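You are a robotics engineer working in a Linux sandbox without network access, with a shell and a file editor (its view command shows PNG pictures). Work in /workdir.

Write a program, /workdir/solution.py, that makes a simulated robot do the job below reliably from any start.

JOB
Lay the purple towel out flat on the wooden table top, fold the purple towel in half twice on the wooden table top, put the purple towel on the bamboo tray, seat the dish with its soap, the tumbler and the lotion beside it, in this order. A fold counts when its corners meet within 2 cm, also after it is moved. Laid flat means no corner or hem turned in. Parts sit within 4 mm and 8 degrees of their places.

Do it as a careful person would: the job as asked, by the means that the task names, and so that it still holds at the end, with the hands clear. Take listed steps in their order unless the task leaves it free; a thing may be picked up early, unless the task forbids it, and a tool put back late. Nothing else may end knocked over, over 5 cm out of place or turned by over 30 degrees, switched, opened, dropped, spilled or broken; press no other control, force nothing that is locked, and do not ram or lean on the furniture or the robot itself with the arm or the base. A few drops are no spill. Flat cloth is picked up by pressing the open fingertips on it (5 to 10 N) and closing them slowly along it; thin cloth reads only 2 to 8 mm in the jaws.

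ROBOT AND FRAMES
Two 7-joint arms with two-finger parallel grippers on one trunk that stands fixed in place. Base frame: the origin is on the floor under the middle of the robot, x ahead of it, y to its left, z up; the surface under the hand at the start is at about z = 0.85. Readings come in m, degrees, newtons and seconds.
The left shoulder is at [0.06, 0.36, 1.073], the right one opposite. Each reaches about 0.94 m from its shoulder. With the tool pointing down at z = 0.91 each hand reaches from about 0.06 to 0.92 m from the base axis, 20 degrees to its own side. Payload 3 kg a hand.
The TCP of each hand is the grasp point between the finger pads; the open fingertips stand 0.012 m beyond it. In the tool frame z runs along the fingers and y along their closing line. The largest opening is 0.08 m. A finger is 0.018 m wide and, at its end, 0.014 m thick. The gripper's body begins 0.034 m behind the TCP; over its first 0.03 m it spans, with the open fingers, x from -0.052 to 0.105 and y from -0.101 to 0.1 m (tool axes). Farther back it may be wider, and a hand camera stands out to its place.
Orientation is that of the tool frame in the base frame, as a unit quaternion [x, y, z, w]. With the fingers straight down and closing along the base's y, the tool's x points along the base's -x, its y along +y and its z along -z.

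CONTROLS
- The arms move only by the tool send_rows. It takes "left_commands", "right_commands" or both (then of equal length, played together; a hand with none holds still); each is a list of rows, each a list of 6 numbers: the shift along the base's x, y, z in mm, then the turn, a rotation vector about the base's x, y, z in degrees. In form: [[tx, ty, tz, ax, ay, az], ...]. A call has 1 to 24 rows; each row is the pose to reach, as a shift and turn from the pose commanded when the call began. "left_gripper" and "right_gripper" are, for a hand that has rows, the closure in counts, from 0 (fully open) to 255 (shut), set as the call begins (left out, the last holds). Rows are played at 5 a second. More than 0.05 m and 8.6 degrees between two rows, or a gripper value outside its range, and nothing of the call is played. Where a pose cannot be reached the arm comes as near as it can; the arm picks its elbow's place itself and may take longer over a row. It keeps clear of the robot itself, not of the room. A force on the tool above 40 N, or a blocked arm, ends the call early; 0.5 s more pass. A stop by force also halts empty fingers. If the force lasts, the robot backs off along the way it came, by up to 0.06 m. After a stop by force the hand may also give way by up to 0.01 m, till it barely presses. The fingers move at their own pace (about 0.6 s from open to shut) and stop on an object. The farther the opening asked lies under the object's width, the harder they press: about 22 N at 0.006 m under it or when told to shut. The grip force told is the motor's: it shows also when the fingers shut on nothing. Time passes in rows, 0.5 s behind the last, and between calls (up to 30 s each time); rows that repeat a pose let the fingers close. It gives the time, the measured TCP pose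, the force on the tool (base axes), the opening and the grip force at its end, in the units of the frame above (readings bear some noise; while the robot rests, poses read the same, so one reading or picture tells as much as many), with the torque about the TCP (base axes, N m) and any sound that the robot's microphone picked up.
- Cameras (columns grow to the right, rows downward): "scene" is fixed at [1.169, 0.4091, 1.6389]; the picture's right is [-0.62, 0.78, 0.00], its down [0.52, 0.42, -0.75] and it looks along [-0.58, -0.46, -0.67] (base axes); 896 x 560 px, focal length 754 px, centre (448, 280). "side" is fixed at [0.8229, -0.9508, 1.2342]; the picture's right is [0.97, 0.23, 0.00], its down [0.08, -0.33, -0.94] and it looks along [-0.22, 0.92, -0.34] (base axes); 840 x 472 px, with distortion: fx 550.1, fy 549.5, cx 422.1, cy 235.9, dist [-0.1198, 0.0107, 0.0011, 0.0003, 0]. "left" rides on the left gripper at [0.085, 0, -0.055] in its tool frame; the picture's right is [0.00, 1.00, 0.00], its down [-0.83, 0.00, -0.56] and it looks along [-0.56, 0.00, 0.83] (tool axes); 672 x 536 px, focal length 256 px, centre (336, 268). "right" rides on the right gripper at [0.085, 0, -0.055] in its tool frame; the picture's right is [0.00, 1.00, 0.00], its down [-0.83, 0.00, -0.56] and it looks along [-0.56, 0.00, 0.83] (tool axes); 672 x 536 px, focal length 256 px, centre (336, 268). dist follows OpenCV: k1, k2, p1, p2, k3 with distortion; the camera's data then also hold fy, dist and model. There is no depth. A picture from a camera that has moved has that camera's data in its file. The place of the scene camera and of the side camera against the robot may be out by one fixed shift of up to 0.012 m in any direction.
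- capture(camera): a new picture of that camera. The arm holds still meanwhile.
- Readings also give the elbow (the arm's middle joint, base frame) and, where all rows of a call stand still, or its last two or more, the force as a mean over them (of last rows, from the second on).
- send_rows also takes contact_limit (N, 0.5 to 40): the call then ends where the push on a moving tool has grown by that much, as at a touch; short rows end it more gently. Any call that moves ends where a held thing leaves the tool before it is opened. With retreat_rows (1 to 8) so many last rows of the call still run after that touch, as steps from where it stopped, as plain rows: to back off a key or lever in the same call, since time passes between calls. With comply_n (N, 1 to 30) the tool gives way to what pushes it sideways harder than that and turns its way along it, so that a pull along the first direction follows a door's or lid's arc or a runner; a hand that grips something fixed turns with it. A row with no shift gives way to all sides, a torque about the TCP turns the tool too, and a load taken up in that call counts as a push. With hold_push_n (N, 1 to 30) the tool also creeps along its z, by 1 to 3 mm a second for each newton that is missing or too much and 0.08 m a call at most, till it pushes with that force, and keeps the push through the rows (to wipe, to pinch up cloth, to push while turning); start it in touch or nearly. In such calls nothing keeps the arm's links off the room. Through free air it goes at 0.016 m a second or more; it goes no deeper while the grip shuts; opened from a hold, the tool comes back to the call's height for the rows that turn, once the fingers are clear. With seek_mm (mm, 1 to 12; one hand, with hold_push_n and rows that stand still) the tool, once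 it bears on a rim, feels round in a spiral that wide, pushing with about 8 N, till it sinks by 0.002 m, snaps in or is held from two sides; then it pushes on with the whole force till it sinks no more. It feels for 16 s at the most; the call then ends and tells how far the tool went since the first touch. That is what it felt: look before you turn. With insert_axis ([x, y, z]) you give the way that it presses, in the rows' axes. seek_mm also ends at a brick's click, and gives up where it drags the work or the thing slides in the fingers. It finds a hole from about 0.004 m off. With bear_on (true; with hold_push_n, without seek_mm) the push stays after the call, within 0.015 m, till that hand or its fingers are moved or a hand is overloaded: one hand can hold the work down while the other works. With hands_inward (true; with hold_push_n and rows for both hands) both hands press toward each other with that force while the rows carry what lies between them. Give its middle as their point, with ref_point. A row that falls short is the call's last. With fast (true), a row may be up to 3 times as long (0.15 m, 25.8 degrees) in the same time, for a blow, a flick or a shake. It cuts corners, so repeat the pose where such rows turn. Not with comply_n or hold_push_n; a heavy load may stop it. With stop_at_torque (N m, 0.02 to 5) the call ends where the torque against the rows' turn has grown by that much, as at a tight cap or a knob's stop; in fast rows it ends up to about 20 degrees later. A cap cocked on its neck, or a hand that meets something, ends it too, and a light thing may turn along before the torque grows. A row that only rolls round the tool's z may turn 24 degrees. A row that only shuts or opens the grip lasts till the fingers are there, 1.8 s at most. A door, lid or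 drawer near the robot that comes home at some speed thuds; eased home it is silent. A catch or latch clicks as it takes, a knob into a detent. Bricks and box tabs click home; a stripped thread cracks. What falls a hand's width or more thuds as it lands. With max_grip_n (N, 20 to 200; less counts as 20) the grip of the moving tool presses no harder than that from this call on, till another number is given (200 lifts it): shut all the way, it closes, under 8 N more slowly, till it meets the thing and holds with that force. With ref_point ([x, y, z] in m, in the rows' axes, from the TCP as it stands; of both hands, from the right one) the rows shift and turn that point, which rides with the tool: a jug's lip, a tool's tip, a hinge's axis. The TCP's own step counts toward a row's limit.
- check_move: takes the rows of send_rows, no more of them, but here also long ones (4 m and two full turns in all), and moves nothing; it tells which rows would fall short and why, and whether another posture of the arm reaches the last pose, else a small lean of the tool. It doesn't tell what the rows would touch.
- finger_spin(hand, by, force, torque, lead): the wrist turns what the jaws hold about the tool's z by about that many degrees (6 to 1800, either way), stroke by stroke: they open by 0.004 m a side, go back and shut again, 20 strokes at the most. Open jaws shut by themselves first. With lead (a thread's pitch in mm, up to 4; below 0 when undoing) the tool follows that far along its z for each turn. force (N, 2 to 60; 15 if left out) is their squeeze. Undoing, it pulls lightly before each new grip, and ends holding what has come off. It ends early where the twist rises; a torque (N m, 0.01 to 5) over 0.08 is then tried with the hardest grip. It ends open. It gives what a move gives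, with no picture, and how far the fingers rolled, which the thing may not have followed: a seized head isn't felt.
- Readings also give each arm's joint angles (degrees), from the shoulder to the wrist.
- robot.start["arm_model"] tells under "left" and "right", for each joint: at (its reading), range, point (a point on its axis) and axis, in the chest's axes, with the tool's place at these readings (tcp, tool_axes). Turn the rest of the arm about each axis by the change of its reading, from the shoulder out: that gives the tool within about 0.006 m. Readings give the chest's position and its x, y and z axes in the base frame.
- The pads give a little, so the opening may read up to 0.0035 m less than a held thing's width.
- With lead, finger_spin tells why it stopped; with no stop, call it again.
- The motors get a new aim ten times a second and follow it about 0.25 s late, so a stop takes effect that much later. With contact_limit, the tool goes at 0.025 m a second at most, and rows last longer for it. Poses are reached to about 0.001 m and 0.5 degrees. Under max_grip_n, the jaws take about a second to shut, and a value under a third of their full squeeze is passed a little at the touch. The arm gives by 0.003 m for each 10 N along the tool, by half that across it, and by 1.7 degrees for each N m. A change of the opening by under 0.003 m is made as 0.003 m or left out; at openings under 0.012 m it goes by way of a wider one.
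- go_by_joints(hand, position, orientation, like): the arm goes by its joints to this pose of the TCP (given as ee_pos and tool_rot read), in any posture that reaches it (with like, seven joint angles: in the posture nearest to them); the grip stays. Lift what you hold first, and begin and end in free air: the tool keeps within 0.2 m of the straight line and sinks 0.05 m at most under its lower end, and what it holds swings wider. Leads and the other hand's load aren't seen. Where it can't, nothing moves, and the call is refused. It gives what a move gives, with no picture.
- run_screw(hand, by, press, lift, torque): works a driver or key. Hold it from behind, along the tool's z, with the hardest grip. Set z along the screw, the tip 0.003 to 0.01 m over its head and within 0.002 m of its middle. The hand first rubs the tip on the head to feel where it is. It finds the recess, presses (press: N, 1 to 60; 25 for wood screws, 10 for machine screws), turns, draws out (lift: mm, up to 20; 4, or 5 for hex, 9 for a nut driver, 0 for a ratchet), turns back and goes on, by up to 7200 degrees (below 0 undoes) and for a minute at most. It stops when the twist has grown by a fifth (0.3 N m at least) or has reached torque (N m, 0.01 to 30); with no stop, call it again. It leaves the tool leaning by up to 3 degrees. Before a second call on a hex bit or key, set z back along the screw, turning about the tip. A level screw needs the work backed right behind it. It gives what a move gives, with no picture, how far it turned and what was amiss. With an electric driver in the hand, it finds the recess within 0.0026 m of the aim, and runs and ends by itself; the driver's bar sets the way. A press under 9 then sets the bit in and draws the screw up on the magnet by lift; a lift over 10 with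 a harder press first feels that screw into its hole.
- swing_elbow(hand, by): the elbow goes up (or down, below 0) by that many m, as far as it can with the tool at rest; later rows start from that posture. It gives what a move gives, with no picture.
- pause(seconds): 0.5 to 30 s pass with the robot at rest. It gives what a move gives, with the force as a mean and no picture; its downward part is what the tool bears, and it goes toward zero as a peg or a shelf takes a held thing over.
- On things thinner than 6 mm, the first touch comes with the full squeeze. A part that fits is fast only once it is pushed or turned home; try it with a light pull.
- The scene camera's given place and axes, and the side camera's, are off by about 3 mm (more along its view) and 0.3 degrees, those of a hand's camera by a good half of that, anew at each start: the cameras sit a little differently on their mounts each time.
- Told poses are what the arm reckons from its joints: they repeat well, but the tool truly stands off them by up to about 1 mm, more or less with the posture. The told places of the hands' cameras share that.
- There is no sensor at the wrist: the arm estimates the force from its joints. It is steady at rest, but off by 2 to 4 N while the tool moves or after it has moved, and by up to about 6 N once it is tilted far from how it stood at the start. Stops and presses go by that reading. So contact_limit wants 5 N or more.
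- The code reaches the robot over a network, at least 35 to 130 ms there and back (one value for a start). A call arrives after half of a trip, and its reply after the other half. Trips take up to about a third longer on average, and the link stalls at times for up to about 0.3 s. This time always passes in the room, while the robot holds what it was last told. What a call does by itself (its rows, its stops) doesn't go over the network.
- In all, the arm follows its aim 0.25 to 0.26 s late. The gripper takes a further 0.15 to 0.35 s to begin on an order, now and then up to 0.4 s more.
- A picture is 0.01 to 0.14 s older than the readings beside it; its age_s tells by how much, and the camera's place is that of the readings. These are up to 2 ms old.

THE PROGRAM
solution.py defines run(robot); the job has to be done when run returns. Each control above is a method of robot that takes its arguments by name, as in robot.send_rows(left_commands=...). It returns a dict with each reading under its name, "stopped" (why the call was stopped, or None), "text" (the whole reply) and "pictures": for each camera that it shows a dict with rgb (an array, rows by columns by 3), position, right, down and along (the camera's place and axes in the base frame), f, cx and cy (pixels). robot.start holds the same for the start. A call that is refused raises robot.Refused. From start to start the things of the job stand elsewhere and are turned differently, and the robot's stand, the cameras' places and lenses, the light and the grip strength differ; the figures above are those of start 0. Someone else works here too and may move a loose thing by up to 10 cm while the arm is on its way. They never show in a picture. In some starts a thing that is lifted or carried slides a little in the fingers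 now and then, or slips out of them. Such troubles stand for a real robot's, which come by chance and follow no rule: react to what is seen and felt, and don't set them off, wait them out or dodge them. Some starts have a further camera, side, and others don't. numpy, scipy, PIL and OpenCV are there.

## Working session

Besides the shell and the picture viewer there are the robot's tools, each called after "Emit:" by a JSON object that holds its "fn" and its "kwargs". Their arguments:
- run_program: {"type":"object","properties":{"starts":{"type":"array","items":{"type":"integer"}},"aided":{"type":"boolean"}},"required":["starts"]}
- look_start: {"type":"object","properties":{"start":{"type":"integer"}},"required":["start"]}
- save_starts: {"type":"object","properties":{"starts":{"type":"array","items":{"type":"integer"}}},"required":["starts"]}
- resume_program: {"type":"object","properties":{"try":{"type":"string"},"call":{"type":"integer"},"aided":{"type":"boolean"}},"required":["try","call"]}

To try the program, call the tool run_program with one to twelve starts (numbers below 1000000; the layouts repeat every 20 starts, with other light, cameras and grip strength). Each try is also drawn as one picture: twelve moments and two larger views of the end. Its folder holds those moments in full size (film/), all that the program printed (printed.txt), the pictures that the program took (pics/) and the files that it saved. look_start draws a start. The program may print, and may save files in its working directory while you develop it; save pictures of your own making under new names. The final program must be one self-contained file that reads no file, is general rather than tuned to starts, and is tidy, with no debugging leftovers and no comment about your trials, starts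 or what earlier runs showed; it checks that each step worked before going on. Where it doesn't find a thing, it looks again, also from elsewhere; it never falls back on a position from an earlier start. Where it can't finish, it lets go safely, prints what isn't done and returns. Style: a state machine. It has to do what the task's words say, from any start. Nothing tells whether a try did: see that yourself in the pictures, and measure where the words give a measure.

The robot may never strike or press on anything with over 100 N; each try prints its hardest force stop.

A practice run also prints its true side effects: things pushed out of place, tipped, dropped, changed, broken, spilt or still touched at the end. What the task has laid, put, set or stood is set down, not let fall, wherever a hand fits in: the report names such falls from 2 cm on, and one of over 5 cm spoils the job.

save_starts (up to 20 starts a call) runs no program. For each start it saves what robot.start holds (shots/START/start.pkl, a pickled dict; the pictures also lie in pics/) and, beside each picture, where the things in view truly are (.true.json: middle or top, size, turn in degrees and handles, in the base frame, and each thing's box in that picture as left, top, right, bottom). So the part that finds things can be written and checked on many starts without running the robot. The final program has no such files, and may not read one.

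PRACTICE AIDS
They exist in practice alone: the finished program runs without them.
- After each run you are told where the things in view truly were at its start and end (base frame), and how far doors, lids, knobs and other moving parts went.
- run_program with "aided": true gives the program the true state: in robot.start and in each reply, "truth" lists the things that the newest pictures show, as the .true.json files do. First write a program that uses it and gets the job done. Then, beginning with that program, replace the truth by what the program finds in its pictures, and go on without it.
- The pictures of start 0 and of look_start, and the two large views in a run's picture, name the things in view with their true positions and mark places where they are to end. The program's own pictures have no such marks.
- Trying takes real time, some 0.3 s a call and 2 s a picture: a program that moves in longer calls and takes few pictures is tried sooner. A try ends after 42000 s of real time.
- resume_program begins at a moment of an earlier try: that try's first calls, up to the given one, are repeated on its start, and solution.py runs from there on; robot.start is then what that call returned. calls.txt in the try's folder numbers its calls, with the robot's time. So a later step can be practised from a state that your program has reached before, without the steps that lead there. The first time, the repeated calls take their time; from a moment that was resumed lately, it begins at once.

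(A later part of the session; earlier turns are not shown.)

```bash
cd /workdir; ls; ls src dev runs | head -120; cat src/a_motion.py
```

```text
dev
pics
runs
shots
solution.py
src
start0
dev:
base.py
crop.py
idmap.py
ids.py
kin.py
lg.sh
log.py
mont.py
o1.py
p1.py
p2.py
p3.py
p4.py
p5.py
p6.py
rect.py
summ.py

runs:
002_start1
003_start15
004_start11
004_start13
004_start2
004_start6
006_start11
006_start111
006_start12
006_start131
006_start151
006_start25
006_start31
006_start32
006_start45
006_start51
006_start71
006_start91
007_start11
007_start111
007_start131
007_start151
007_start31
007_start51
007_start71
007_start91
008_start11
008_start111
008_start131
008_start151
008_start171
008_start191
008_start211
008_start231
008_start31
008_start51
008_start71
008_start91
009_start11
009_start111
009_start131
009_start151
009_start171
009_start191
009_start211
009_start231
009_start31
009_start51
009_start71
009_start91
010_start0
010_start12
010_start13
010_start17
010_start18
010_start2
010_start5
010_start8

src:
a_motion.py
import math
from dataclasses import dataclass, replace

import cv2
import numpy as np
from scipy.optimize import least_squares, minimize
from scipy.spatial.transform import Rotation

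TABLE_Z = 0.85
LEFT, RIGHT = "left", "right"
BOTH = (LEFT, RIGHT)
SHOULDER = {LEFT: np.array([0.06, 0.36]), RIGHT: np.array([0.06, -0.36])}
FULL_OPENING = 0.08
FINGERTIP = 0.012


class StepFailed(Exception):
    """A step did not give the result that the next one needs."""


def vec(*values):
    return np.array(values, float)


def unit(v):
    return v / np.linalg.norm(v)


def heading(degrees):
    return vec(math.cos(math.radians(degrees)), math.sin(math.radians(degrees)))


def bearing(v):
    return math.degrees(math.atan2(v[1], v[0]))


def left_of(v):
    return vec(-v[1], v[0])


def wrap(degrees, period=360.0, around=0.0):
    return (degrees - around + period / 2) % period - period / 2 + around


# ---------------------------------------------------------------- motion

FINGERS_DOWN = Rotation.from_quat([0, 1, 0, 0])


@dataclass(frozen=True)
class Pose:
    """A tool pose: place, height over the table, turn about the vertical, lean of the fingers.

    At yaw 0 the jaws close along y and the camera is on the robot's side.
    The lean is a horizontal vector, in degrees, toward which the fingers point.
    """
    xy: np.ndarray
    height: float
    yaw: float = 0.0
    lean: np.ndarray = (0.0, 0.0)

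    @property
    def point(self):
        return vec(*self.xy, TABLE_Z + self.height)

    @property
    def rotation(self):
        tip = Rotation.from_rotvec([self.lean[1], -self.lean[0], 0], degrees=True)
        return tip * Rotation.from_euler("z", self.yaw, degrees=True) * FINGERS_DOWN

    @staticmethod
    def measured(point, quaternion, near_yaw):
        rotation = Rotation.from_quat(quaternion)
        fingers = rotation.apply([0, 0, 1])
        spread = math.hypot(fingers[0], fingers[1])
        lean = fingers[:2] / max(spread, 1e-9) * math.degrees(math.atan2(spread, -fingers[2]))
        upright = Rotation.from_rotvec([-lean[1], lean[0], 0], degrees=True) * rotation
        yaw = wrap(bearing(upright.apply([-1, 0, 0])), around=near_yaw)
        return Pose(vec(*point[:2]), point[2] - TABLE_Z, yaw, lean)

    def at(self, height):
        return replace(self, height=height)

    def moved(self, by=(0.0, 0.0), up=0.0):
        return replace(self, xy=self.xy + np.asarray(by), height=self.height + up)

    def toward(self, other, share):
        def mix(a, b):
            return np.asarray(a) + (np.asarray(b) - np.asarray(a)) * share
        return Pose(mix(self.xy, other.xy), float(mix(self.height, other.height)),
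                    float(mix(self.yaw, other.yaw)), mix(self.lean, other.lean))

    def rows_to(self, other, step):
        turn = abs(other.yaw - self.yaw) + np.linalg.norm(np.subtract(other.lean, self.lean))
        return max(1, math.ceil(np.linalg.norm(other.point - self.point) / step), math.ceil(turn / 8.0))


def stretch(hand, xy):
    return float(np.linalg.norm(xy - SHOULDER[hand]))


def lean_needed(hand, xy, height):
    """How far the fingers must lean away from the shoulder to get there."""
    distance = stretch(hand, xy) + np.interp(height, [0.1, 0.2, 0.3, 0.4], [0, 0.02, 0.05, 0.1])
    return float(np.interp(distance, [0.79, 0.84, 0.88, 0.905], [0, 15, 30, 45]))


def within_reach(hand, pose):
    """The pose, leaning outward if it is too far for upright fingers."""
    outward = unit(pose.xy - SHOULDER[hand])
    needed = lean_needed(hand, pose.xy, pose.height)
    missing = max(0.0, needed - np.dot(pose.lean, outward)) if needed else 0.0
    return replace(pose, lean=np.asarray(pose.lean) + outward * missing)


class Arms:
    """Moves both hands through absolute poses and keeps the latest readings."""

    def __init__(self, robot):
        self.robot = robot
        self.pose = {hand: Pose(vec(0, 0), 0) for hand in BOTH}
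        self.note(robot.start)

    def note(self, reply):
        self.reply = reply
        for hand in BOTH:
            self.pose[hand] = Pose.measured(
                reply[hand + "_ee_pos"], reply[hand + "_tool_rot"], self.pose[hand].yaw)

    def opening(self, hand):
        return self.reply[hand + "_opening"]

    def send(self, rows, jaws=None, **options):
        """One call; True if all of it was played."""
        for hand, poses in rows.items():
            now = self.pose[hand]
            options[hand + "_commands"] = [
                [*((pose.point - now.point) * 1000).tolist(),
                 *(pose.rotation * now.rotation.inv()).as_rotvec(degrees=True).tolist()]
                for pose in poses]
            if jaws is not None:
                options[hand + "_gripper"] = round(255 * (1 - min(jaws, FULL_OPENING) / FULL_OPENING))
        self.note(self.robot.send_rows(**options))
        return not self.reply["stopped"] and "out of reach" not in self.reply["text"]

    def try_move(self, *stations, step=0.045, dwell=0, **options):
        """Goes through the stations, each a dict of hand and pose; False if cut short."""
        rows = {hand: [self.pose[hand]] for hand in stations[0]}
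        for station in stations:
            count = max(rows[hand][-1].rows_to(pose, step) for hand, pose in station.items())
            for hand, pose in station.items():
                start = rows[hand][-1]
                rows[hand] += [start.toward(pose, (k + 1) / count) for k in range(count)]
        rows = {hand: poses[1:] + poses[-1:] * dwell for hand, poses in rows.items()}
        total = len(next(iter(rows.values())))
        size = math.ceil(total / math.ceil(total / 24))
        for first in range(0, total, size):
            if not self.send({hand: poses[first:first + size] for hand, poses in rows.items()}, **options):
                return False
            options.pop("jaws", None)
        return True

    def move(self, *stations, **options):
        if not self.try_move(*stations, **options):
            raise StepFailed(self.reply["stopped"] or "a pose was out of reach")

    def stay(self, hands, rows=1, **options):
        return self.send({hand: [self.pose[hand]] * rows for hand in hands}, **options)

    def raised(self, hands, up, by=(0.0, 0.0)):
        return {hand: self.pose[hand].moved(by, up) for hand in hands}
```

```bash
cd /workdir; cat dev/log.py; cat dev/o1.py
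```

```text
def log(*a):
    with open('log.txt', 'a') as f: f.write(' '.join(str(x) for x in a) + '\n')
def mm(v): return np.round(np.array(v) * 1000).astype(int).tolist()
def m1(v): return np.round(np.array(v) * 1000, 1).tolist()
def truth(r, name):
    for t in r.get('truth', []):
        if t['name'] == name: return t
_send = Arms.send
def _logged(self, rows, jaws=None, **o):
    ok = _send(self, rows, jaws, **o)
    if not ok: log('   !!', 't%.0f' % self.reply['time'], (self.reply['stopped'] or '')[:90], [l[:200] for l in self.reply['text'].split('\n') if 'out of reach' in l])
    return ok
Arms.send = _logged
def run(robot):
    A = Arms(robot); sid = start_id(robot); log('start', sid); R = RIGHT
    k = [0, 2, 8, 12, 13, 17, 5, 18].index(sid)
    def cap(tag, cam=R):
        r = robot.capture(camera=cam); cap.r = r; cap.n += 1; log('PIC', cap.n, tag, cam, 'open %.4f' % A.opening(cam), json.dumps({'tcp': A.reply[cam + '_ee_pos'], 'q': A.reply[cam + '_tool_rot'], 'truth': [t for t in r['truth'] if any(w in t['name'] for w in ('soap', 'tumbler', 'lotion', 'bamboo', 'purple', 'goods'))]}))
        return r
    cap.n = 0
    T = truth(robot.start, 'wooden table top')['top']; e = T[0] - 0.4; ty = T[1]
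    A.move({LEFT: Pose(vec(0.5, 0.35), 0.32), R: Pose(vec(0.52, -0.28), 0.32)}); cap('V1', LEFT); cap('V1')
    tw = np.array(truth(cap.r, 'purple towel')['centre'][:2]) if truth(cap.r, 'purple towel') else vec(e + 0.13, ty + 0.53)
    A.move({LEFT: Pose(tw + [0.05, 0], 0.14), R: Pose(vec(e + 0.19, ty - 0.07), 0.22)}); cap('V2', LEFT); cap('V2')
    tray = np.array(truth(cap.r, 'bamboo guest tray')['centre'][:2])
    err = vec(*[(0, 0), (2, 0), (0, 2), (-2, 2), (3, -1), (-1, -3), (0, 0), (-1, 1)][k]) / 1000; dyaw = [0, 0, 1, 0, 2, -1, -2, 0][k]
    opts = {'max_grip_n': 22} if k % 2 else {}
    for name, sx, width, tall, gh in (('ribbed soap dish', -0.0695, 0.056, 0.018, 0.02), ('guest soap', -0.0695, 0.044, 0.024, 0.025), ('teal tumbler', 0.017, 0.056, 0.078, 0.064), ('guest lotion bottle', 0.083, 0.03, 0.078, [0.066, 0.055][k // 2 % 2])):
        A.move({R: Pose(vec(e + 0.14, ty - 0.08), 0.2, A.pose[R].yaw if abs(A.pose[R].yaw) < 100 else 90)}, jaws=0.08); cap('V3')
        t = truth(cap.r, name); xy = np.array(t['centre'][:2]); seat = tray + [sx, -0.108]; pitch = 0; floor = 0.006
        if name == 'ribbed soap dish': yaw, yaw2 = wrap(t['yaw'] + 90, 180, 90), dyaw
        elif name == 'guest soap':
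            yaw, yaw2 = wrap(t['yaw'] + 90, 180, 0), 0; pitch = -20 if yaw > 15 else 0; floor = 0.011
            seat = np.array(truth(cap.r, 'ribbed soap dish')['centre'][:2]) if truth(cap.r, 'ribbed soap dish') else seat
        elif name == 'teal tumbler': yaw = yaw2 = 90
        else: yaw = yaw2 = 180; pitch = -lean_needed(R, seat, 0.1) * 1.1
        G = Pose(xy, 0.005 + gh, yaw, heading(yaw) * pitch); P = Pose(seat + (err if name != 'guest soap' else 0), floor + gh, yaw2, heading(yaw2) * pitch)
        A.move({R: Pose(xy + heading(yaw) * 0.07, 0.125, yaw)}); cap('A ' + name)
        A.move({R: G.at(max(G.height + 0.045, 0.085))}, jaws=min(0.08, width + 0.02)); cap('B ' + name)
        A.try_move({R: G}, step=0.02); cap('B2 ' + name)
        A.stay([R], 2, jaws=0, **opts); log('GRIP', name, A.opening(R), A.reply['right_grasp_force'], A.reply['right_wrist_force'], m1(A.pose[R].point - G.point))
        A.try_move({R: G.moved(up=0.1)}, step=0.03); cap('C ' + name)
        t = truth(cap.r, name); log('  inhand', m1(np.array(t['centre']) - A.pose[R].point), t['yaw'], t['tilt'], A.opening(R))
        A.try_move({R: P.moved(-heading(P.yaw) * -0.06, 0.1)}); cap('D ' + name)
        A.try_move({R: P.moved(up=0.06)}, {R: P.moved(up=0.024)}, step=0.03); cap('D2 ' + name)
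        t = truth(cap.r, name); log('  inhand', m1(np.array(t['centre']) - A.pose[R].point), t['yaw'], t['tilt'], A.opening(R), 'tcp err', m1(A.pose[R].xy - P.xy))
        A.try_move({R: P.moved(up=-0.006)}, step=0.004, contact_limit=6); log('  down', m1(A.pose[R].point - P.point), A.reply['right_wrist_force'], 't%.0f' % A.reply['time'])
        if A.pose[R].height > P.height + 0.002 and name != 'guest soap':
            A.stay([R], 3, hold_push_n=8, seek_mm=5, insert_axis=[0, 0, -1]); log('  seek', m1(A.pose[R].point - P.point), 't%.0f' % A.reply['time'], [l for l in A.reply['text'].split('\n') if not l.startswith(('left', 'right_', 'chest', 'truth'))][:3])
        A.stay([R], 1, jaws=width + 0.008)
        A.try_move({R: A.pose[R].moved(up=0.03)}, {R: A.pose[R].at(0.13)}, step=0.03)
        A.move({R: Pose(seat + heading(yaw2) * (0.07 if yaw2 != 0 else 0.02), 0.13, yaw2)}, jaws=0.08); cap('E ' + name)
        t = truth(cap.r, name); tr = truth(cap.r, 'bamboo guest tray')
        log('PLACED', name, mm(np.array(t['centre'][:2]) - tr['centre'][:2]), t['foot_top_z'], t['yaw'], t['tilt'], 'tray', m1(np.array(tr['centre'][:2]) - tray), tr['yaw'])
    A.move({R: Pose(tray + [0, -0.04], 0.15, 90)}); cap('END')
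```

```bash
cd /workdir; cat dev/base.py; cat dev/p6.py; cat dev/rect.py; cat dev/idmap.py | head -30; cat dev/mont.py
```

```text
import math, time, json
import numpy as np, cv2
from scipy.spatial.transform import Rotation as Rot

def print(*a, **k):
    with open('log.txt', 'a') as f: f.write(' '.join(str(x) for x in a) + '\n')
DOWN = Rot.from_quat([0, 1, 0, 0])
def tool(yaw=0., pitch=0., roll=0.):
    """yaw about base z; pitch>0 leans the fingers toward the yawed +x; roll>0 toward the yawed +y."""
    return Rot.from_euler('z', yaw, degrees=True) * Rot.from_euler('y', -pitch, degrees=True) * Rot.from_euler('x', roll, degrees=True) * DOWN

class Arms:
    def __init__(s, robot):
        s.robot = robot; s.r = robot.start
        s.p = {h: np.array(s.r[h + '_ee_pos'], float) for h in ('left', 'right')}
        s.R = {h: Rot.from_quat(s.r[h + '_tool_rot']) for h in ('left', 'right')}
    def pos(s, h): return np.array(s.r[h + '_ee_pos'], float)
    def rot(s, h): return Rot.from_quat(s.r[h + '_tool_rot'])
    def sync(s, h): s.p[h] = s.pos(h); s.R[h] = s.rot(h)
    def show(s, tag=''):
        r = s.r
        print(tag, 't=%.1f' % r['time'], (r['stopped'] or '')[:70], *['%s p%s F%s o%.4f g%.0f' % (h[0], r[h + '_ee_pos'], r[h + '_wrist_force'], r[h + '_opening'], r[h + '_grasp_force']) for h in ('left', 'right')], 'real %.0f' % (time.time() % 10000), flush=True)
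    def play(s, paths, grip=None, **kw):
        paths = {h: list(v) for h, v in paths.items()}
        for h, v in paths.items():
            k = math.ceil(max(np.linalg.norm(v[0][0] - s.p[h]) / 0.048, np.degrees((v[0][1] * s.R[h].inv()).magnitude()) / 8.4))
            if k > 1:
                w = (v[0][1] * s.R[h].inv()).as_rotvec()
                paths[h] = [(s.p[h] + (v[0][0] - s.p[h]) * j / k, Rot.from_rotvec(w * j / k) * s.R[h]) for j in range(1, k)] + v
        n = max(len(v) for v in paths.values())
        paths = {h: v + [v[-1]] * (n - len(v)) for h, v in paths.items()}
        k = math.ceil(n / 24); m = math.ceil(n / k)
        for i in range(0, n, m):
            a = dict(kw)
            for h, v in paths.items():
                a[h + '_commands'] = [[float(x) for x in np.r_[(p - s.p[h]) * 1000, (R * s.R[h].inv()).as_rotvec(degrees=True)]] for p, R in v[i:i + m]]
                if grip and h in grip: a[h + '_gripper'] = int(grip[h])
            s.r = s.robot.send_rows(**a)
            short = [l for l in s.r['text'].split('\n') if 'out of reach' in l or 'short' in l]
            if short: print('   !!', short)
            for h in ('left', 'right'): s.sync(h)
            if s.r['stopped']: print('   STOP', s.r['stopped'][:70])
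            if s.r['stopped'] or short: break
        return s.r
    def go(s, step=0.04, turn=7., grip=None, hold=0, left=None, right=None, **kw):
        goals = {h: g for h, g in (('left', left), ('right', right)) if g is not None}
        n = 1; G = {}
        for h, (p, R) in goals.items():
            p = s.p[h] if p is None else np.array(p, float); R = s.R[h] if R is None else R
            w = (R * s.R[h].inv()).as_rotvec(); G[h] = (p, w)
            n = max(n, math.ceil(np.linalg.norm(p - s.p[h]) / step - 1e-6), math.ceil(np.degrees(np.linalg.norm(w)) / turn - 1e-6))
        ts = [(i + 1) / n for i in range(n)] + [1] * hold
        return s.play({h: [(s.p[h] + (p - s.p[h]) * t, Rot.from_rotvec(w * t) * s.R[h]) for t in ts] for h, (p, w) in G.items()}, grip, **kw)
    def cap(s, cam):
        r = s.robot.capture(camera=cam)
        s.last = r
        return r['pictures'][cam]
def truth(r, name):
    for t in r.get('truth', []):
        if t['name'] == name: return t
def cnt(o): return int(round(255 * (1 - o / 0.08)))
def tw(A, tag=''):
    t = truth(getattr(A, 'r'), 'purple towel')
    if t: print('  TOWEL', tag, t['own_corners'], 'open', t['lies_open'], 'top', t['top_z'], 'c', t['centre'], flush=True)
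    return t
def obs(A, tag, *cams):
    for c in cams: A.cap(c)
    t = truth(A.last if cams else A.r, 'purple towel')
    if t: print('  OBS', tag, t['own_corners'], 'open', t['lies_open'], 'top', t['top_z'], flush=True)
    return t
def V(*a): return np.array(a, float)
def unit(v): return v / np.linalg.norm(v)

Z = 0.85
B = ('left', 'right')
def ang(v): return math.degrees(math.atan2(v[1], v[0]))
def flat(p, z): return V(p[0], p[1], z)
def lean(R, axis_yaw, deg):
    """fingers lean toward the horizontal direction axis_yaw"""
    a = math.radians(axis_yaw)
    return Rot.from_rotvec(V(math.sin(a), -math.cos(a), 0) * math.radians(deg)) * R
def TC(A): return np.array(truth(A.r, 'purple towel')['own_corners'])
def mm(v): return np.round(np.array(v) * 1000).astype(int).tolist()
def jaw(A, hs): return ' '.join('%s o%.1f g%.0f z%.1f' % (h[0], A.r[h + '_opening'] * 1000, A.r[h + '_grasp_force'], (A.r[h + '_ee_pos'][2] - Z) * 1000) for h in hs)
def still(hs): return {h: (None, None) for h in hs}
def pinch(A, G, op, top, force=8, tag='', again=255):
    if not isinstance(op, dict): op = {h: op for h in G}
    if max(np.linalg.norm((A.p[h] - p)[:2]) for h, (p, R) in G.items()) > 0.012 or any(abs(A.r[h + '_opening'] - op[h]) > 0.002 for h in G):
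        A.go(grip={h: cnt(op[h]) for h in G}, **{h: (flat(p, max(Z + 0.05, A.p[h][2] - 0.12)), R) for h, (p, R) in G.items()})
    A.go(**{h: (flat(p, Z + top + 0.012), R) for h, (p, R) in G.items()})
    A.go(hold_push_n=force, hold=4, **still(G)); a = jaw(A, G) + str([A.r[h + '_wrist_force'][2] for h in G])
    A.go(hold_push_n=force, hold=3, grip={h: 255 for h in G}, **still(G)); b = jaw(A, G)
    if again: A.go(grip={h: again for h in G}, **{h: (A.p[h] + [0, 0, 0.004], None) for h in G})
    print('PINCH', tag, 't%.0f' % A.r['time'], a, '|', b, '|', jaw(A, G))
    for h in G: A.cap(h)
def release(A, hs, op=0.035, up=0.1, shift=(0, 0)):
    A.go(grip={h: cnt(op) for h in hs}, **still(hs))
    A.go(**{h: (A.p[h] + [shift[0], shift[1], up], None) for h in hs})
def layflat(A, e, ty, yc):
    C = TC(A); u = unit((C[2] - C[1]) * [1, 1, 0]); n = V(-u[1], u[0], 0); a = ang(u) - 90
    pinch(A, {'left': (C[2] - u * 0.022 + n * 0.026, tool(a - 90)), 'right': (C[1] + u * 0.022 + n * 0.022, tool(a + 90))}, 0.03, 0.016, tag='hem')
    w = np.linalg.norm((A.p['left'] - A.p['right'])[:2]) / 2
    Y = {'left': yc + w, 'right': yc - w}; W = {'left': -90, 'right': 90}
    A.go(step=0.03, **{h: (A.p[h] + [0, 0, 0.12], None) for h in B})
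    A.go(step=0.035, **{h: (V(e + 0.035, Y[h], 1.21), tool(W[h])) for h in B}, hold=1)
    A.go(step=0.025, **{h: (V(e + 0.035, Y[h], 1.16), None) for h in B})
    need = {h: np.interp(np.hypot(e + 0.335 - 0.06, Y[h] - (0.36 if h == 'left' else -0.36)), [0.78, 0.83, 0.87, 0.895], [0, 15, 30, 42]) for h in B}
    A.go(step=0.035, **{h: (V(e + 0.335, Y[h], 0.872 + need[h] * 0.0003), lean(tool(W[h]), 25 if h == 'right' else 0, need[h])) for h in B}); print('down', jaw(A, B))
    release(A, B, up=0.05, shift=(-0.02, 0))
    A.go(**{h: (V(e + 0.1, Y[h], 1.0), tool(W[h])) for h in B})
    obs(A, 'FLAT', 'left', 'right')
def drape(A, hs, n, length, drag, end_h, ln=0, N=12):
    paths = {}
    for h in hs:
        p0 = A.p[h].copy(); R = A.R[h]; paths[h] = []
        z0 = p0[2]; z1 = Z + end_h
        for s in np.linspace(0, 1, N + 1)[1:]:
            q = p0 + n * (length + drag) * s
            q[2] = z0 + (z1 - z0) * np.interp(s, [0, 0.3, 0.9, 1], [0, 0.25, 0.97, 1])
            paths[h].append((q, lean(R, ang(-n), ln * s)))
    A.play(paths)
def spread(C): return int(1000 * max(np.linalg.norm((a - b)[:2]) for a in C for b in C))
def run(robot):
    A = Arms(robot); sid = start_id(robot); print('start', sid)
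    T = truth(robot.start, 'wooden table top')['top']
    e = T[0] - 0.4; ty = T[1]; yc = ty + 0.30
    k = [11, 31, 51, 71, 91, 111, 131, 151, 171, 191, 211, 231].index(sid)
    layflat(A, e, ty, yc)
    op, inset, drag = 0.045, [0.025, 0.02][k % 2], 0.03
    C = TC(A); ml, mr = (C[2] + C[3]) / 2, (C[0] + C[1]) / 2; u = unit((ml - mr) * [1, 1, 0]); n = V(u[1], -u[0], 0); a = ang(u) - 90
    pinch(A, {'left': (ml - u * inset + n * 0.005, tool(a - 90)), 'right': (mr + u * inset + n * 0.005, tool(a + 90))}, op, 0.004, tag='F1 %s' % ((op, inset),))
    w = np.linalg.norm((A.p['left'] - A.p['right'])[:2]) / 2
    A.go(step=0.03, **{h: (A.p[h] + [0, 0, 0.12], None) for h in B})
    X0 = e + 0.115 + 0.178 + drag
    A.go(step=0.03, hold=2, left=(V(X0, yc + w, Z + 0.215), tool(-90)), right=(V(X0, yc - w, Z + 0.215), tool(90)))
    drape(A, B, V(-1, 0, 0), 0.178, drag, 0.022)
    A.go(grip={h: cnt(0.06) for h in B}, **still(B))
    A.go(**{h: (A.p[h] + [-0.01, 0, 0.07], None) for h in B})
    A.go(grip={'left': 0}, left=(V(e + 0.2, yc, 0.98), tool(0)), right=(V(e + 0.22, yc - 0.28, 1.0), tool(60, -10)))
    C = np.array(obs(A, 'FOLD1', 'left', 'right')['own_corners']); print('ERR1', mm(C[3] - C[2]), mm(C[0] - C[1]))
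    # turn the strip
    cl, cr = (C[2] + C[3]) / 2, (C[0] + C[1]) / 2; u = unit((cl - cr) * [1, 1, 0]); n = V(u[1], -u[0], 0); a = ang(u) - 90
    g = (cl + cr) / 2 - n * 0.085; f = [3, 5, 7][k % 3]
    A.go(left=(flat(g, Z + 0.024), tool(a)))
    A.go(hold_push_n=f, hold=4, **still(['left'])); z = A.p['left'][2]
    mid = V(e + 0.185, ty + 0.305, z); end = V(e + 0.165, ty + 0.225, z); g = flat(g, z); path = []
    for s in np.linspace(0, 1, 19)[1:]:
        q = g + (mid - g) * min(1, s * 4) + (end - mid) * max(0, (s - 0.65) / 0.35)
        path.append((q, tool(a + (90 - a) * min(1, s / 0.9))))
    A.play({'left': path}, hold_push_n=f); print('turned', f, jaw(A, ['left']), A.r['left_wrist_force'])
    A.go(left=(A.p['left'] + [0, 0, 0.06], None))
    A.go(left=(V(e + 0.165, ty + 0.29, 1.0), tool(-90)), right=(V(e + 0.165, ty + 0.1, 1.0), tool(90)), turn=8.3)
    C = np.array(obs(A, 'TURNED', 'scene', 'left', 'right')['own_corners'])
    cl, cr = (C[2] + C[3]) / 2, (C[0] + C[1]) / 2; u = unit((cl - cr) * [1, 1, 0]); n = V(u[1], -u[0], 0); a = ang(n) - 90
    M = np.array([n, u, [0, 0, 1]]); print('ERRT', mm(M @ (C[3] - C[2])), mm(M @ (C[0] - C[1])), 'angle %.1f' % a, mm((cl + cr) / 2 - n * 0.085 - end))
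    op, inset, ln, dl = [0.05, 0.06][k % 2], [0.018, 0.025][k // 2 % 2], [4, 10, 10][k // 4], [0.005, 0.009][k // 6]
    for i in range(2):
        C = TC(A); g = C.mean(0) - u * dl
        G = {'left': (g - n * inset, tool(a - 90, ln)), 'right': (g - n * (0.178 - 0.028), tool(a + 90, ln))}
        pinch(A, G, op, 0.009, force=9, tag='F2 %s' % ((op, inset, ln, dl),))
        if min(A.r[h + '_opening'] for h in B) > 0.0062: break
        A.go(hold_push_n=4, hold=3, grip={h: cnt(op) for h in B}, **still(B)); A.go(**{h: (A.p[h] + [0, 0, 0.04], None) for h in B})
        print('  unpinched', mm(TC(A) - C)); op = min(0.08, op + 0.01)
    w = np.linalg.norm((A.p['left'] - A.p['right'])[:2]) / 2; y2 = ty + 0.235
    A.go(step=0.03, **{h: (A.p[h] + [0, 0, 0.1], None) for h in B})
    X0 = e + 0.15 + 0.15 + drag
    A.go(step=0.03, hold=2, left=(V(X0, y2 + w, Z + 0.19), tool(-90, ln)), right=(V(X0, y2 - w, Z + 0.19), tool(90, ln)))
    C = np.array(obs(A, 'hang2', 'left')['own_corners']); print('HANG2', jaw(A, B), mm(C - C[1]))
    drape(A, B, V(-1, 0, 0), 0.15, drag, 0.032); obs(A, 'laid2', 'left', 'right')
    A.go(grip={h: cnt(0.075) for h in B}, **still(B))
    A.go(**{h: (A.p[h] + [-0.01, 0, 0.07], None) for h in B})
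    A.go(left=(V(e + 0.22, y2 + 0.1, 0.99), tool(-90)), right=(V(e + 0.22, y2 - 0.1, 0.99), tool(90)))
    t = obs(A, 'FOLD2', 'scene', 'left', 'right'); C = np.array(t['own_corners']); print('ERR2', mm(C - C[1]), spread(C), mm(np.array(t['centre']) - C.mean(0)), t['top_z'])
    cm = C.mean(0); var = k % 4; op, d, tilt = [(0.07, 0.045, 0), (0.06, 0.038, 0), (0.06, 0.022, 8)][k // 4]
    if var < 2: g, R, n, L = cm + [-0.075, -0.178 + d, 0], lean(tool(0), 90, tilt), V(0, -1, 0), 0.178
    else: g, R, n, L = cm + [-0.15 + d, -0.089, 0], lean(tool(90), 0, tilt), V(-1, 0, 0), 0.15
    A.go(left=(V(e + 0.2, ty + 0.44, 0.99), tool(-90, -12)), right=(flat(g, 0.97), R), grip={'right': cnt(op)})
    pinch(A, {'right': (g, R)}, op, 0.02, force=10, tag='T %s' % ((var, op, d),))
    C1 = TC(A); print('  PINCHED', mm(C1 - C1[1]))
    tail = L - d - op / 2; bay = V(e + 0.28, ty - 0.0165, Z)
    if var == 3: n = V(0, -1, 0); R = tool(180)
    goal = bay + n * (tail + 0.01 - L / 2) + [0, 0, 0.04]
    if var == 0:
        A.go(step=0.02, right=(A.p['right'] + [0.01, -0.02, 0.045], None))
        A.go(step=0.02, right=(goal + [0, 0.12, 0.035], None), left=(V(e + 0.24, ty + 0.25, 0.99), None)); obs(A, 'up', 'left')
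        A.go(step=0.02, right=(goal + [0, 0.02, 0.025], None)); A.go(step=0.01, right=(goal, None))
    else:
        A.go(step=0.02, right=(A.p['right'] + [0, 0, tail + 0.05] - n * 0.02 * (var != 3), None))
        A.go(step=0.03, hold=1, right=(goal - n * (tail + 0.0) + [0, 0, tail + 0.02], R), left=(V(e + 0.24, ty + 0.29, 0.99), None))
        C1 = np.array(obs(A, 'up', 'left')['own_corners']); print('  HANG3', mm(C1 - A.p['right']))
        drape(A, ['right'], n, tail, 0.0, 0.04, N=8)
    C1 = np.array(obs(A, 'down', 'left', 'right')['own_corners']); print('  DOWN3', jaw(A, ['right']), mm(C1 - C1[1]))
    A.go(grip={'right': 0}, **still(['right']))
    A.go(right=(flat(bay, 1.0), None))
    t = obs(A, 'TRAY', 'scene', 'left', 'right'); C = np.array(t['own_corners']); print('ERR3', mm(C - C[1]), spread(C), mm(np.array(t['centre']) - bay), t['top_z'])
import sys,json,cv2,numpy as np
def load(f):
    j=json.load(open(f.replace('.png','.json'))); j['rgb']=cv2.imread(f)[:,:,::-1].copy(); return j
def proj(c,P):
    d=np.asarray(P,float)-c['position']; z=d@np.array(c['along'])
    return np.stack([c['cx']+c['f']*(d@np.array(c['right']))/z, c['cy']+c.get('fy',c['f'])*(d@np.array(c['down']))/z],-1)
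def ortho(c,x0,x1,y0,y1,z,res=0.0005):
    """up = +x, left = +y"""
    X,Y=np.meshgrid(np.arange(x1,x0,-res),np.arange(y1,y0,-res),indexing='ij')
    uv=proj(c,np.stack([X,Y,np.full_like(X,z)],-1)).astype(np.float32)
    return cv2.remap(c['rgb'],uv[...,0]-.5,uv[...,1]-.5,cv2.INTER_CUBIC)
def grid(im,x1,y1,res,ox=0,oy=0,step=0.02):
    im=im.copy()
    for k in range(-60,60):
        r=int(round((x1-(ox+k*step))/res)); c=int(round((y1-(oy+k*step))/res))
        if 0<=r<im.shape[0]: cv2.line(im,(0,r),(12,r),(0,0,255),1); cv2.putText(im,'%d'%(k*step*1000),(14,r+4),0,0.35,(0,0,255),1)
        if 0<=c<im.shape[1]: cv2.line(im,(c,0),(c,12),(0,0,255),1); cv2.putText(im,'%d'%(k*step*1000),(c-10,24),0,0.35,(0,0,255),1)
    return im
IDS = {(1.1599, 0.4902, 2.0542, 0.651): 3, (1.1158, 0.1741, 1.684, 0.591): 131, (1.4078, 0.7118, 1.7382, 0.5827): 8, (1.1352, 0.3932, 2.0414, 0.5899): 231, (1.0558, 0.6006, 1.6828, 0.5731): 5, (1.3373, 0.0536, 1.6592, 0.5735): 17, (1.0413, 0.3353, 1.6711, 0.4089): 71, (1.23, 0.5099, 2.0178, 0.5369): 9, (1.0274, 0.3761, 1.6558, 0.3349): 151, (1.17, -0.0119, 1.6773, 0.6463): 2, (1.0373, 0.5074, 1.5282, 0.5781): 11, (1.2421, 0.4654, 1.6037, 0.5741): 25, (1.046, 0.35, 1.7023, 0.6708): 13, (1.0547, 0.4183, 1.6966, 0.5504): 6, (0.8836, 0.3502, 1.7674, 0.5028): 211, (1.1078, 0.5365, 1.5772, 0.5075): 14, (1.0852, 0.2265, 1.757, 0.5961): 19, (0.7081, 0.5312, 1.7111, 0.3343): 171, (1.1298, -0.0944, 1.7124, 0.6367): 51, (1.5422, 0.2473, 1.7043, 0.589): 111, (1.3114, 0.2525, 1.6668, 0.469): 52, (1.323, 0.1595, 1.5081, 0.5105): 7, (1.169, 0.4091, 1.6389, 0.5576): 0, (1.4512, 0.2178, 1.8381, 0.5221): 31, (1.1458, 0.0072, 1.7428, 0.6176): 10, (0.9413, 0.5191, 1.7534, 0.4614): 18, (1.0659, 0.4378, 1.7124, 0.5169): 15, (1.0307, -0.4562, 1.6829, 0.5081): 91, (1.1768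, 0.4769, 1.7104, 0.4845): 32, (0.8285, -0.6225, 1.5323, 0.479): 45, (1.2512, 0.1742, 1.7332, 0.5733): 12, (1.0371, 0.5416, 1.6987, 0.5443): 16, (0.8372, -0.6077, 1.6026, 0.5571): 4, (0.3666, -0.6901, 1.52, 0.5688): 1, (1.2238, -0.1554, 1.6057, 0.5065): 191}
def start_id(robot):
    s = robot.start
    return IDS.get(tuple(round(float(x), 4) for x in list(s['pictures']['scene']['position']) + [s['left_ee_pos'][0]]))
import sys,cv2,numpy as np
def mont(ims,cols,w=None,labels=None):
    out=[]
    for k,im in enumerate(ims):
        if isinstance(im,str): im=cv2.imread(im)
        if im is None: im=np.zeros((100,100,3),np.uint8)
        if im.ndim==2: im=cv2.cvtColor(im,cv2.COLOR_GRAY2BGR)
        if w: im=cv2.resize(im,(w,int(im.shape[0]*w/im.shape[1])),interpolation=cv2.INTER_AREA if w<im.shape[1] else cv2.INTER_CUBIC)
        im=im.copy()
        if labels: 
            cv2.putText(im,str(labels[k]),(4,18),0,0.55,(0,0,0),3);cv2.putText(im,str(labels[k]),(4,18),0,0.55,(0,255,255),1)
        out.append(im)
    H=max(i.shape[0] for i in out);W=max(i.shape[1] for i in out)
    rows=(len(out)+cols-1)//cols
    M=np.zeros((H*rows,W*cols,3),np.uint8)
    for k,im in enumerate(out):
        M[k//cols*H:k//cols*H+im.shape[0],k%cols*W:k%cols*W+im.shape[1]]=im
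    return M
if __name__=='__main__':
    o,cols,w=sys.argv[1],int(sys.argv[2]),int(sys.argv[3])
    fs=sys.argv[4:]
    cv2.imwrite(o,mont(fs,cols,w,['/'.join(f.split('/')[-3::2]) for f in fs]))
```

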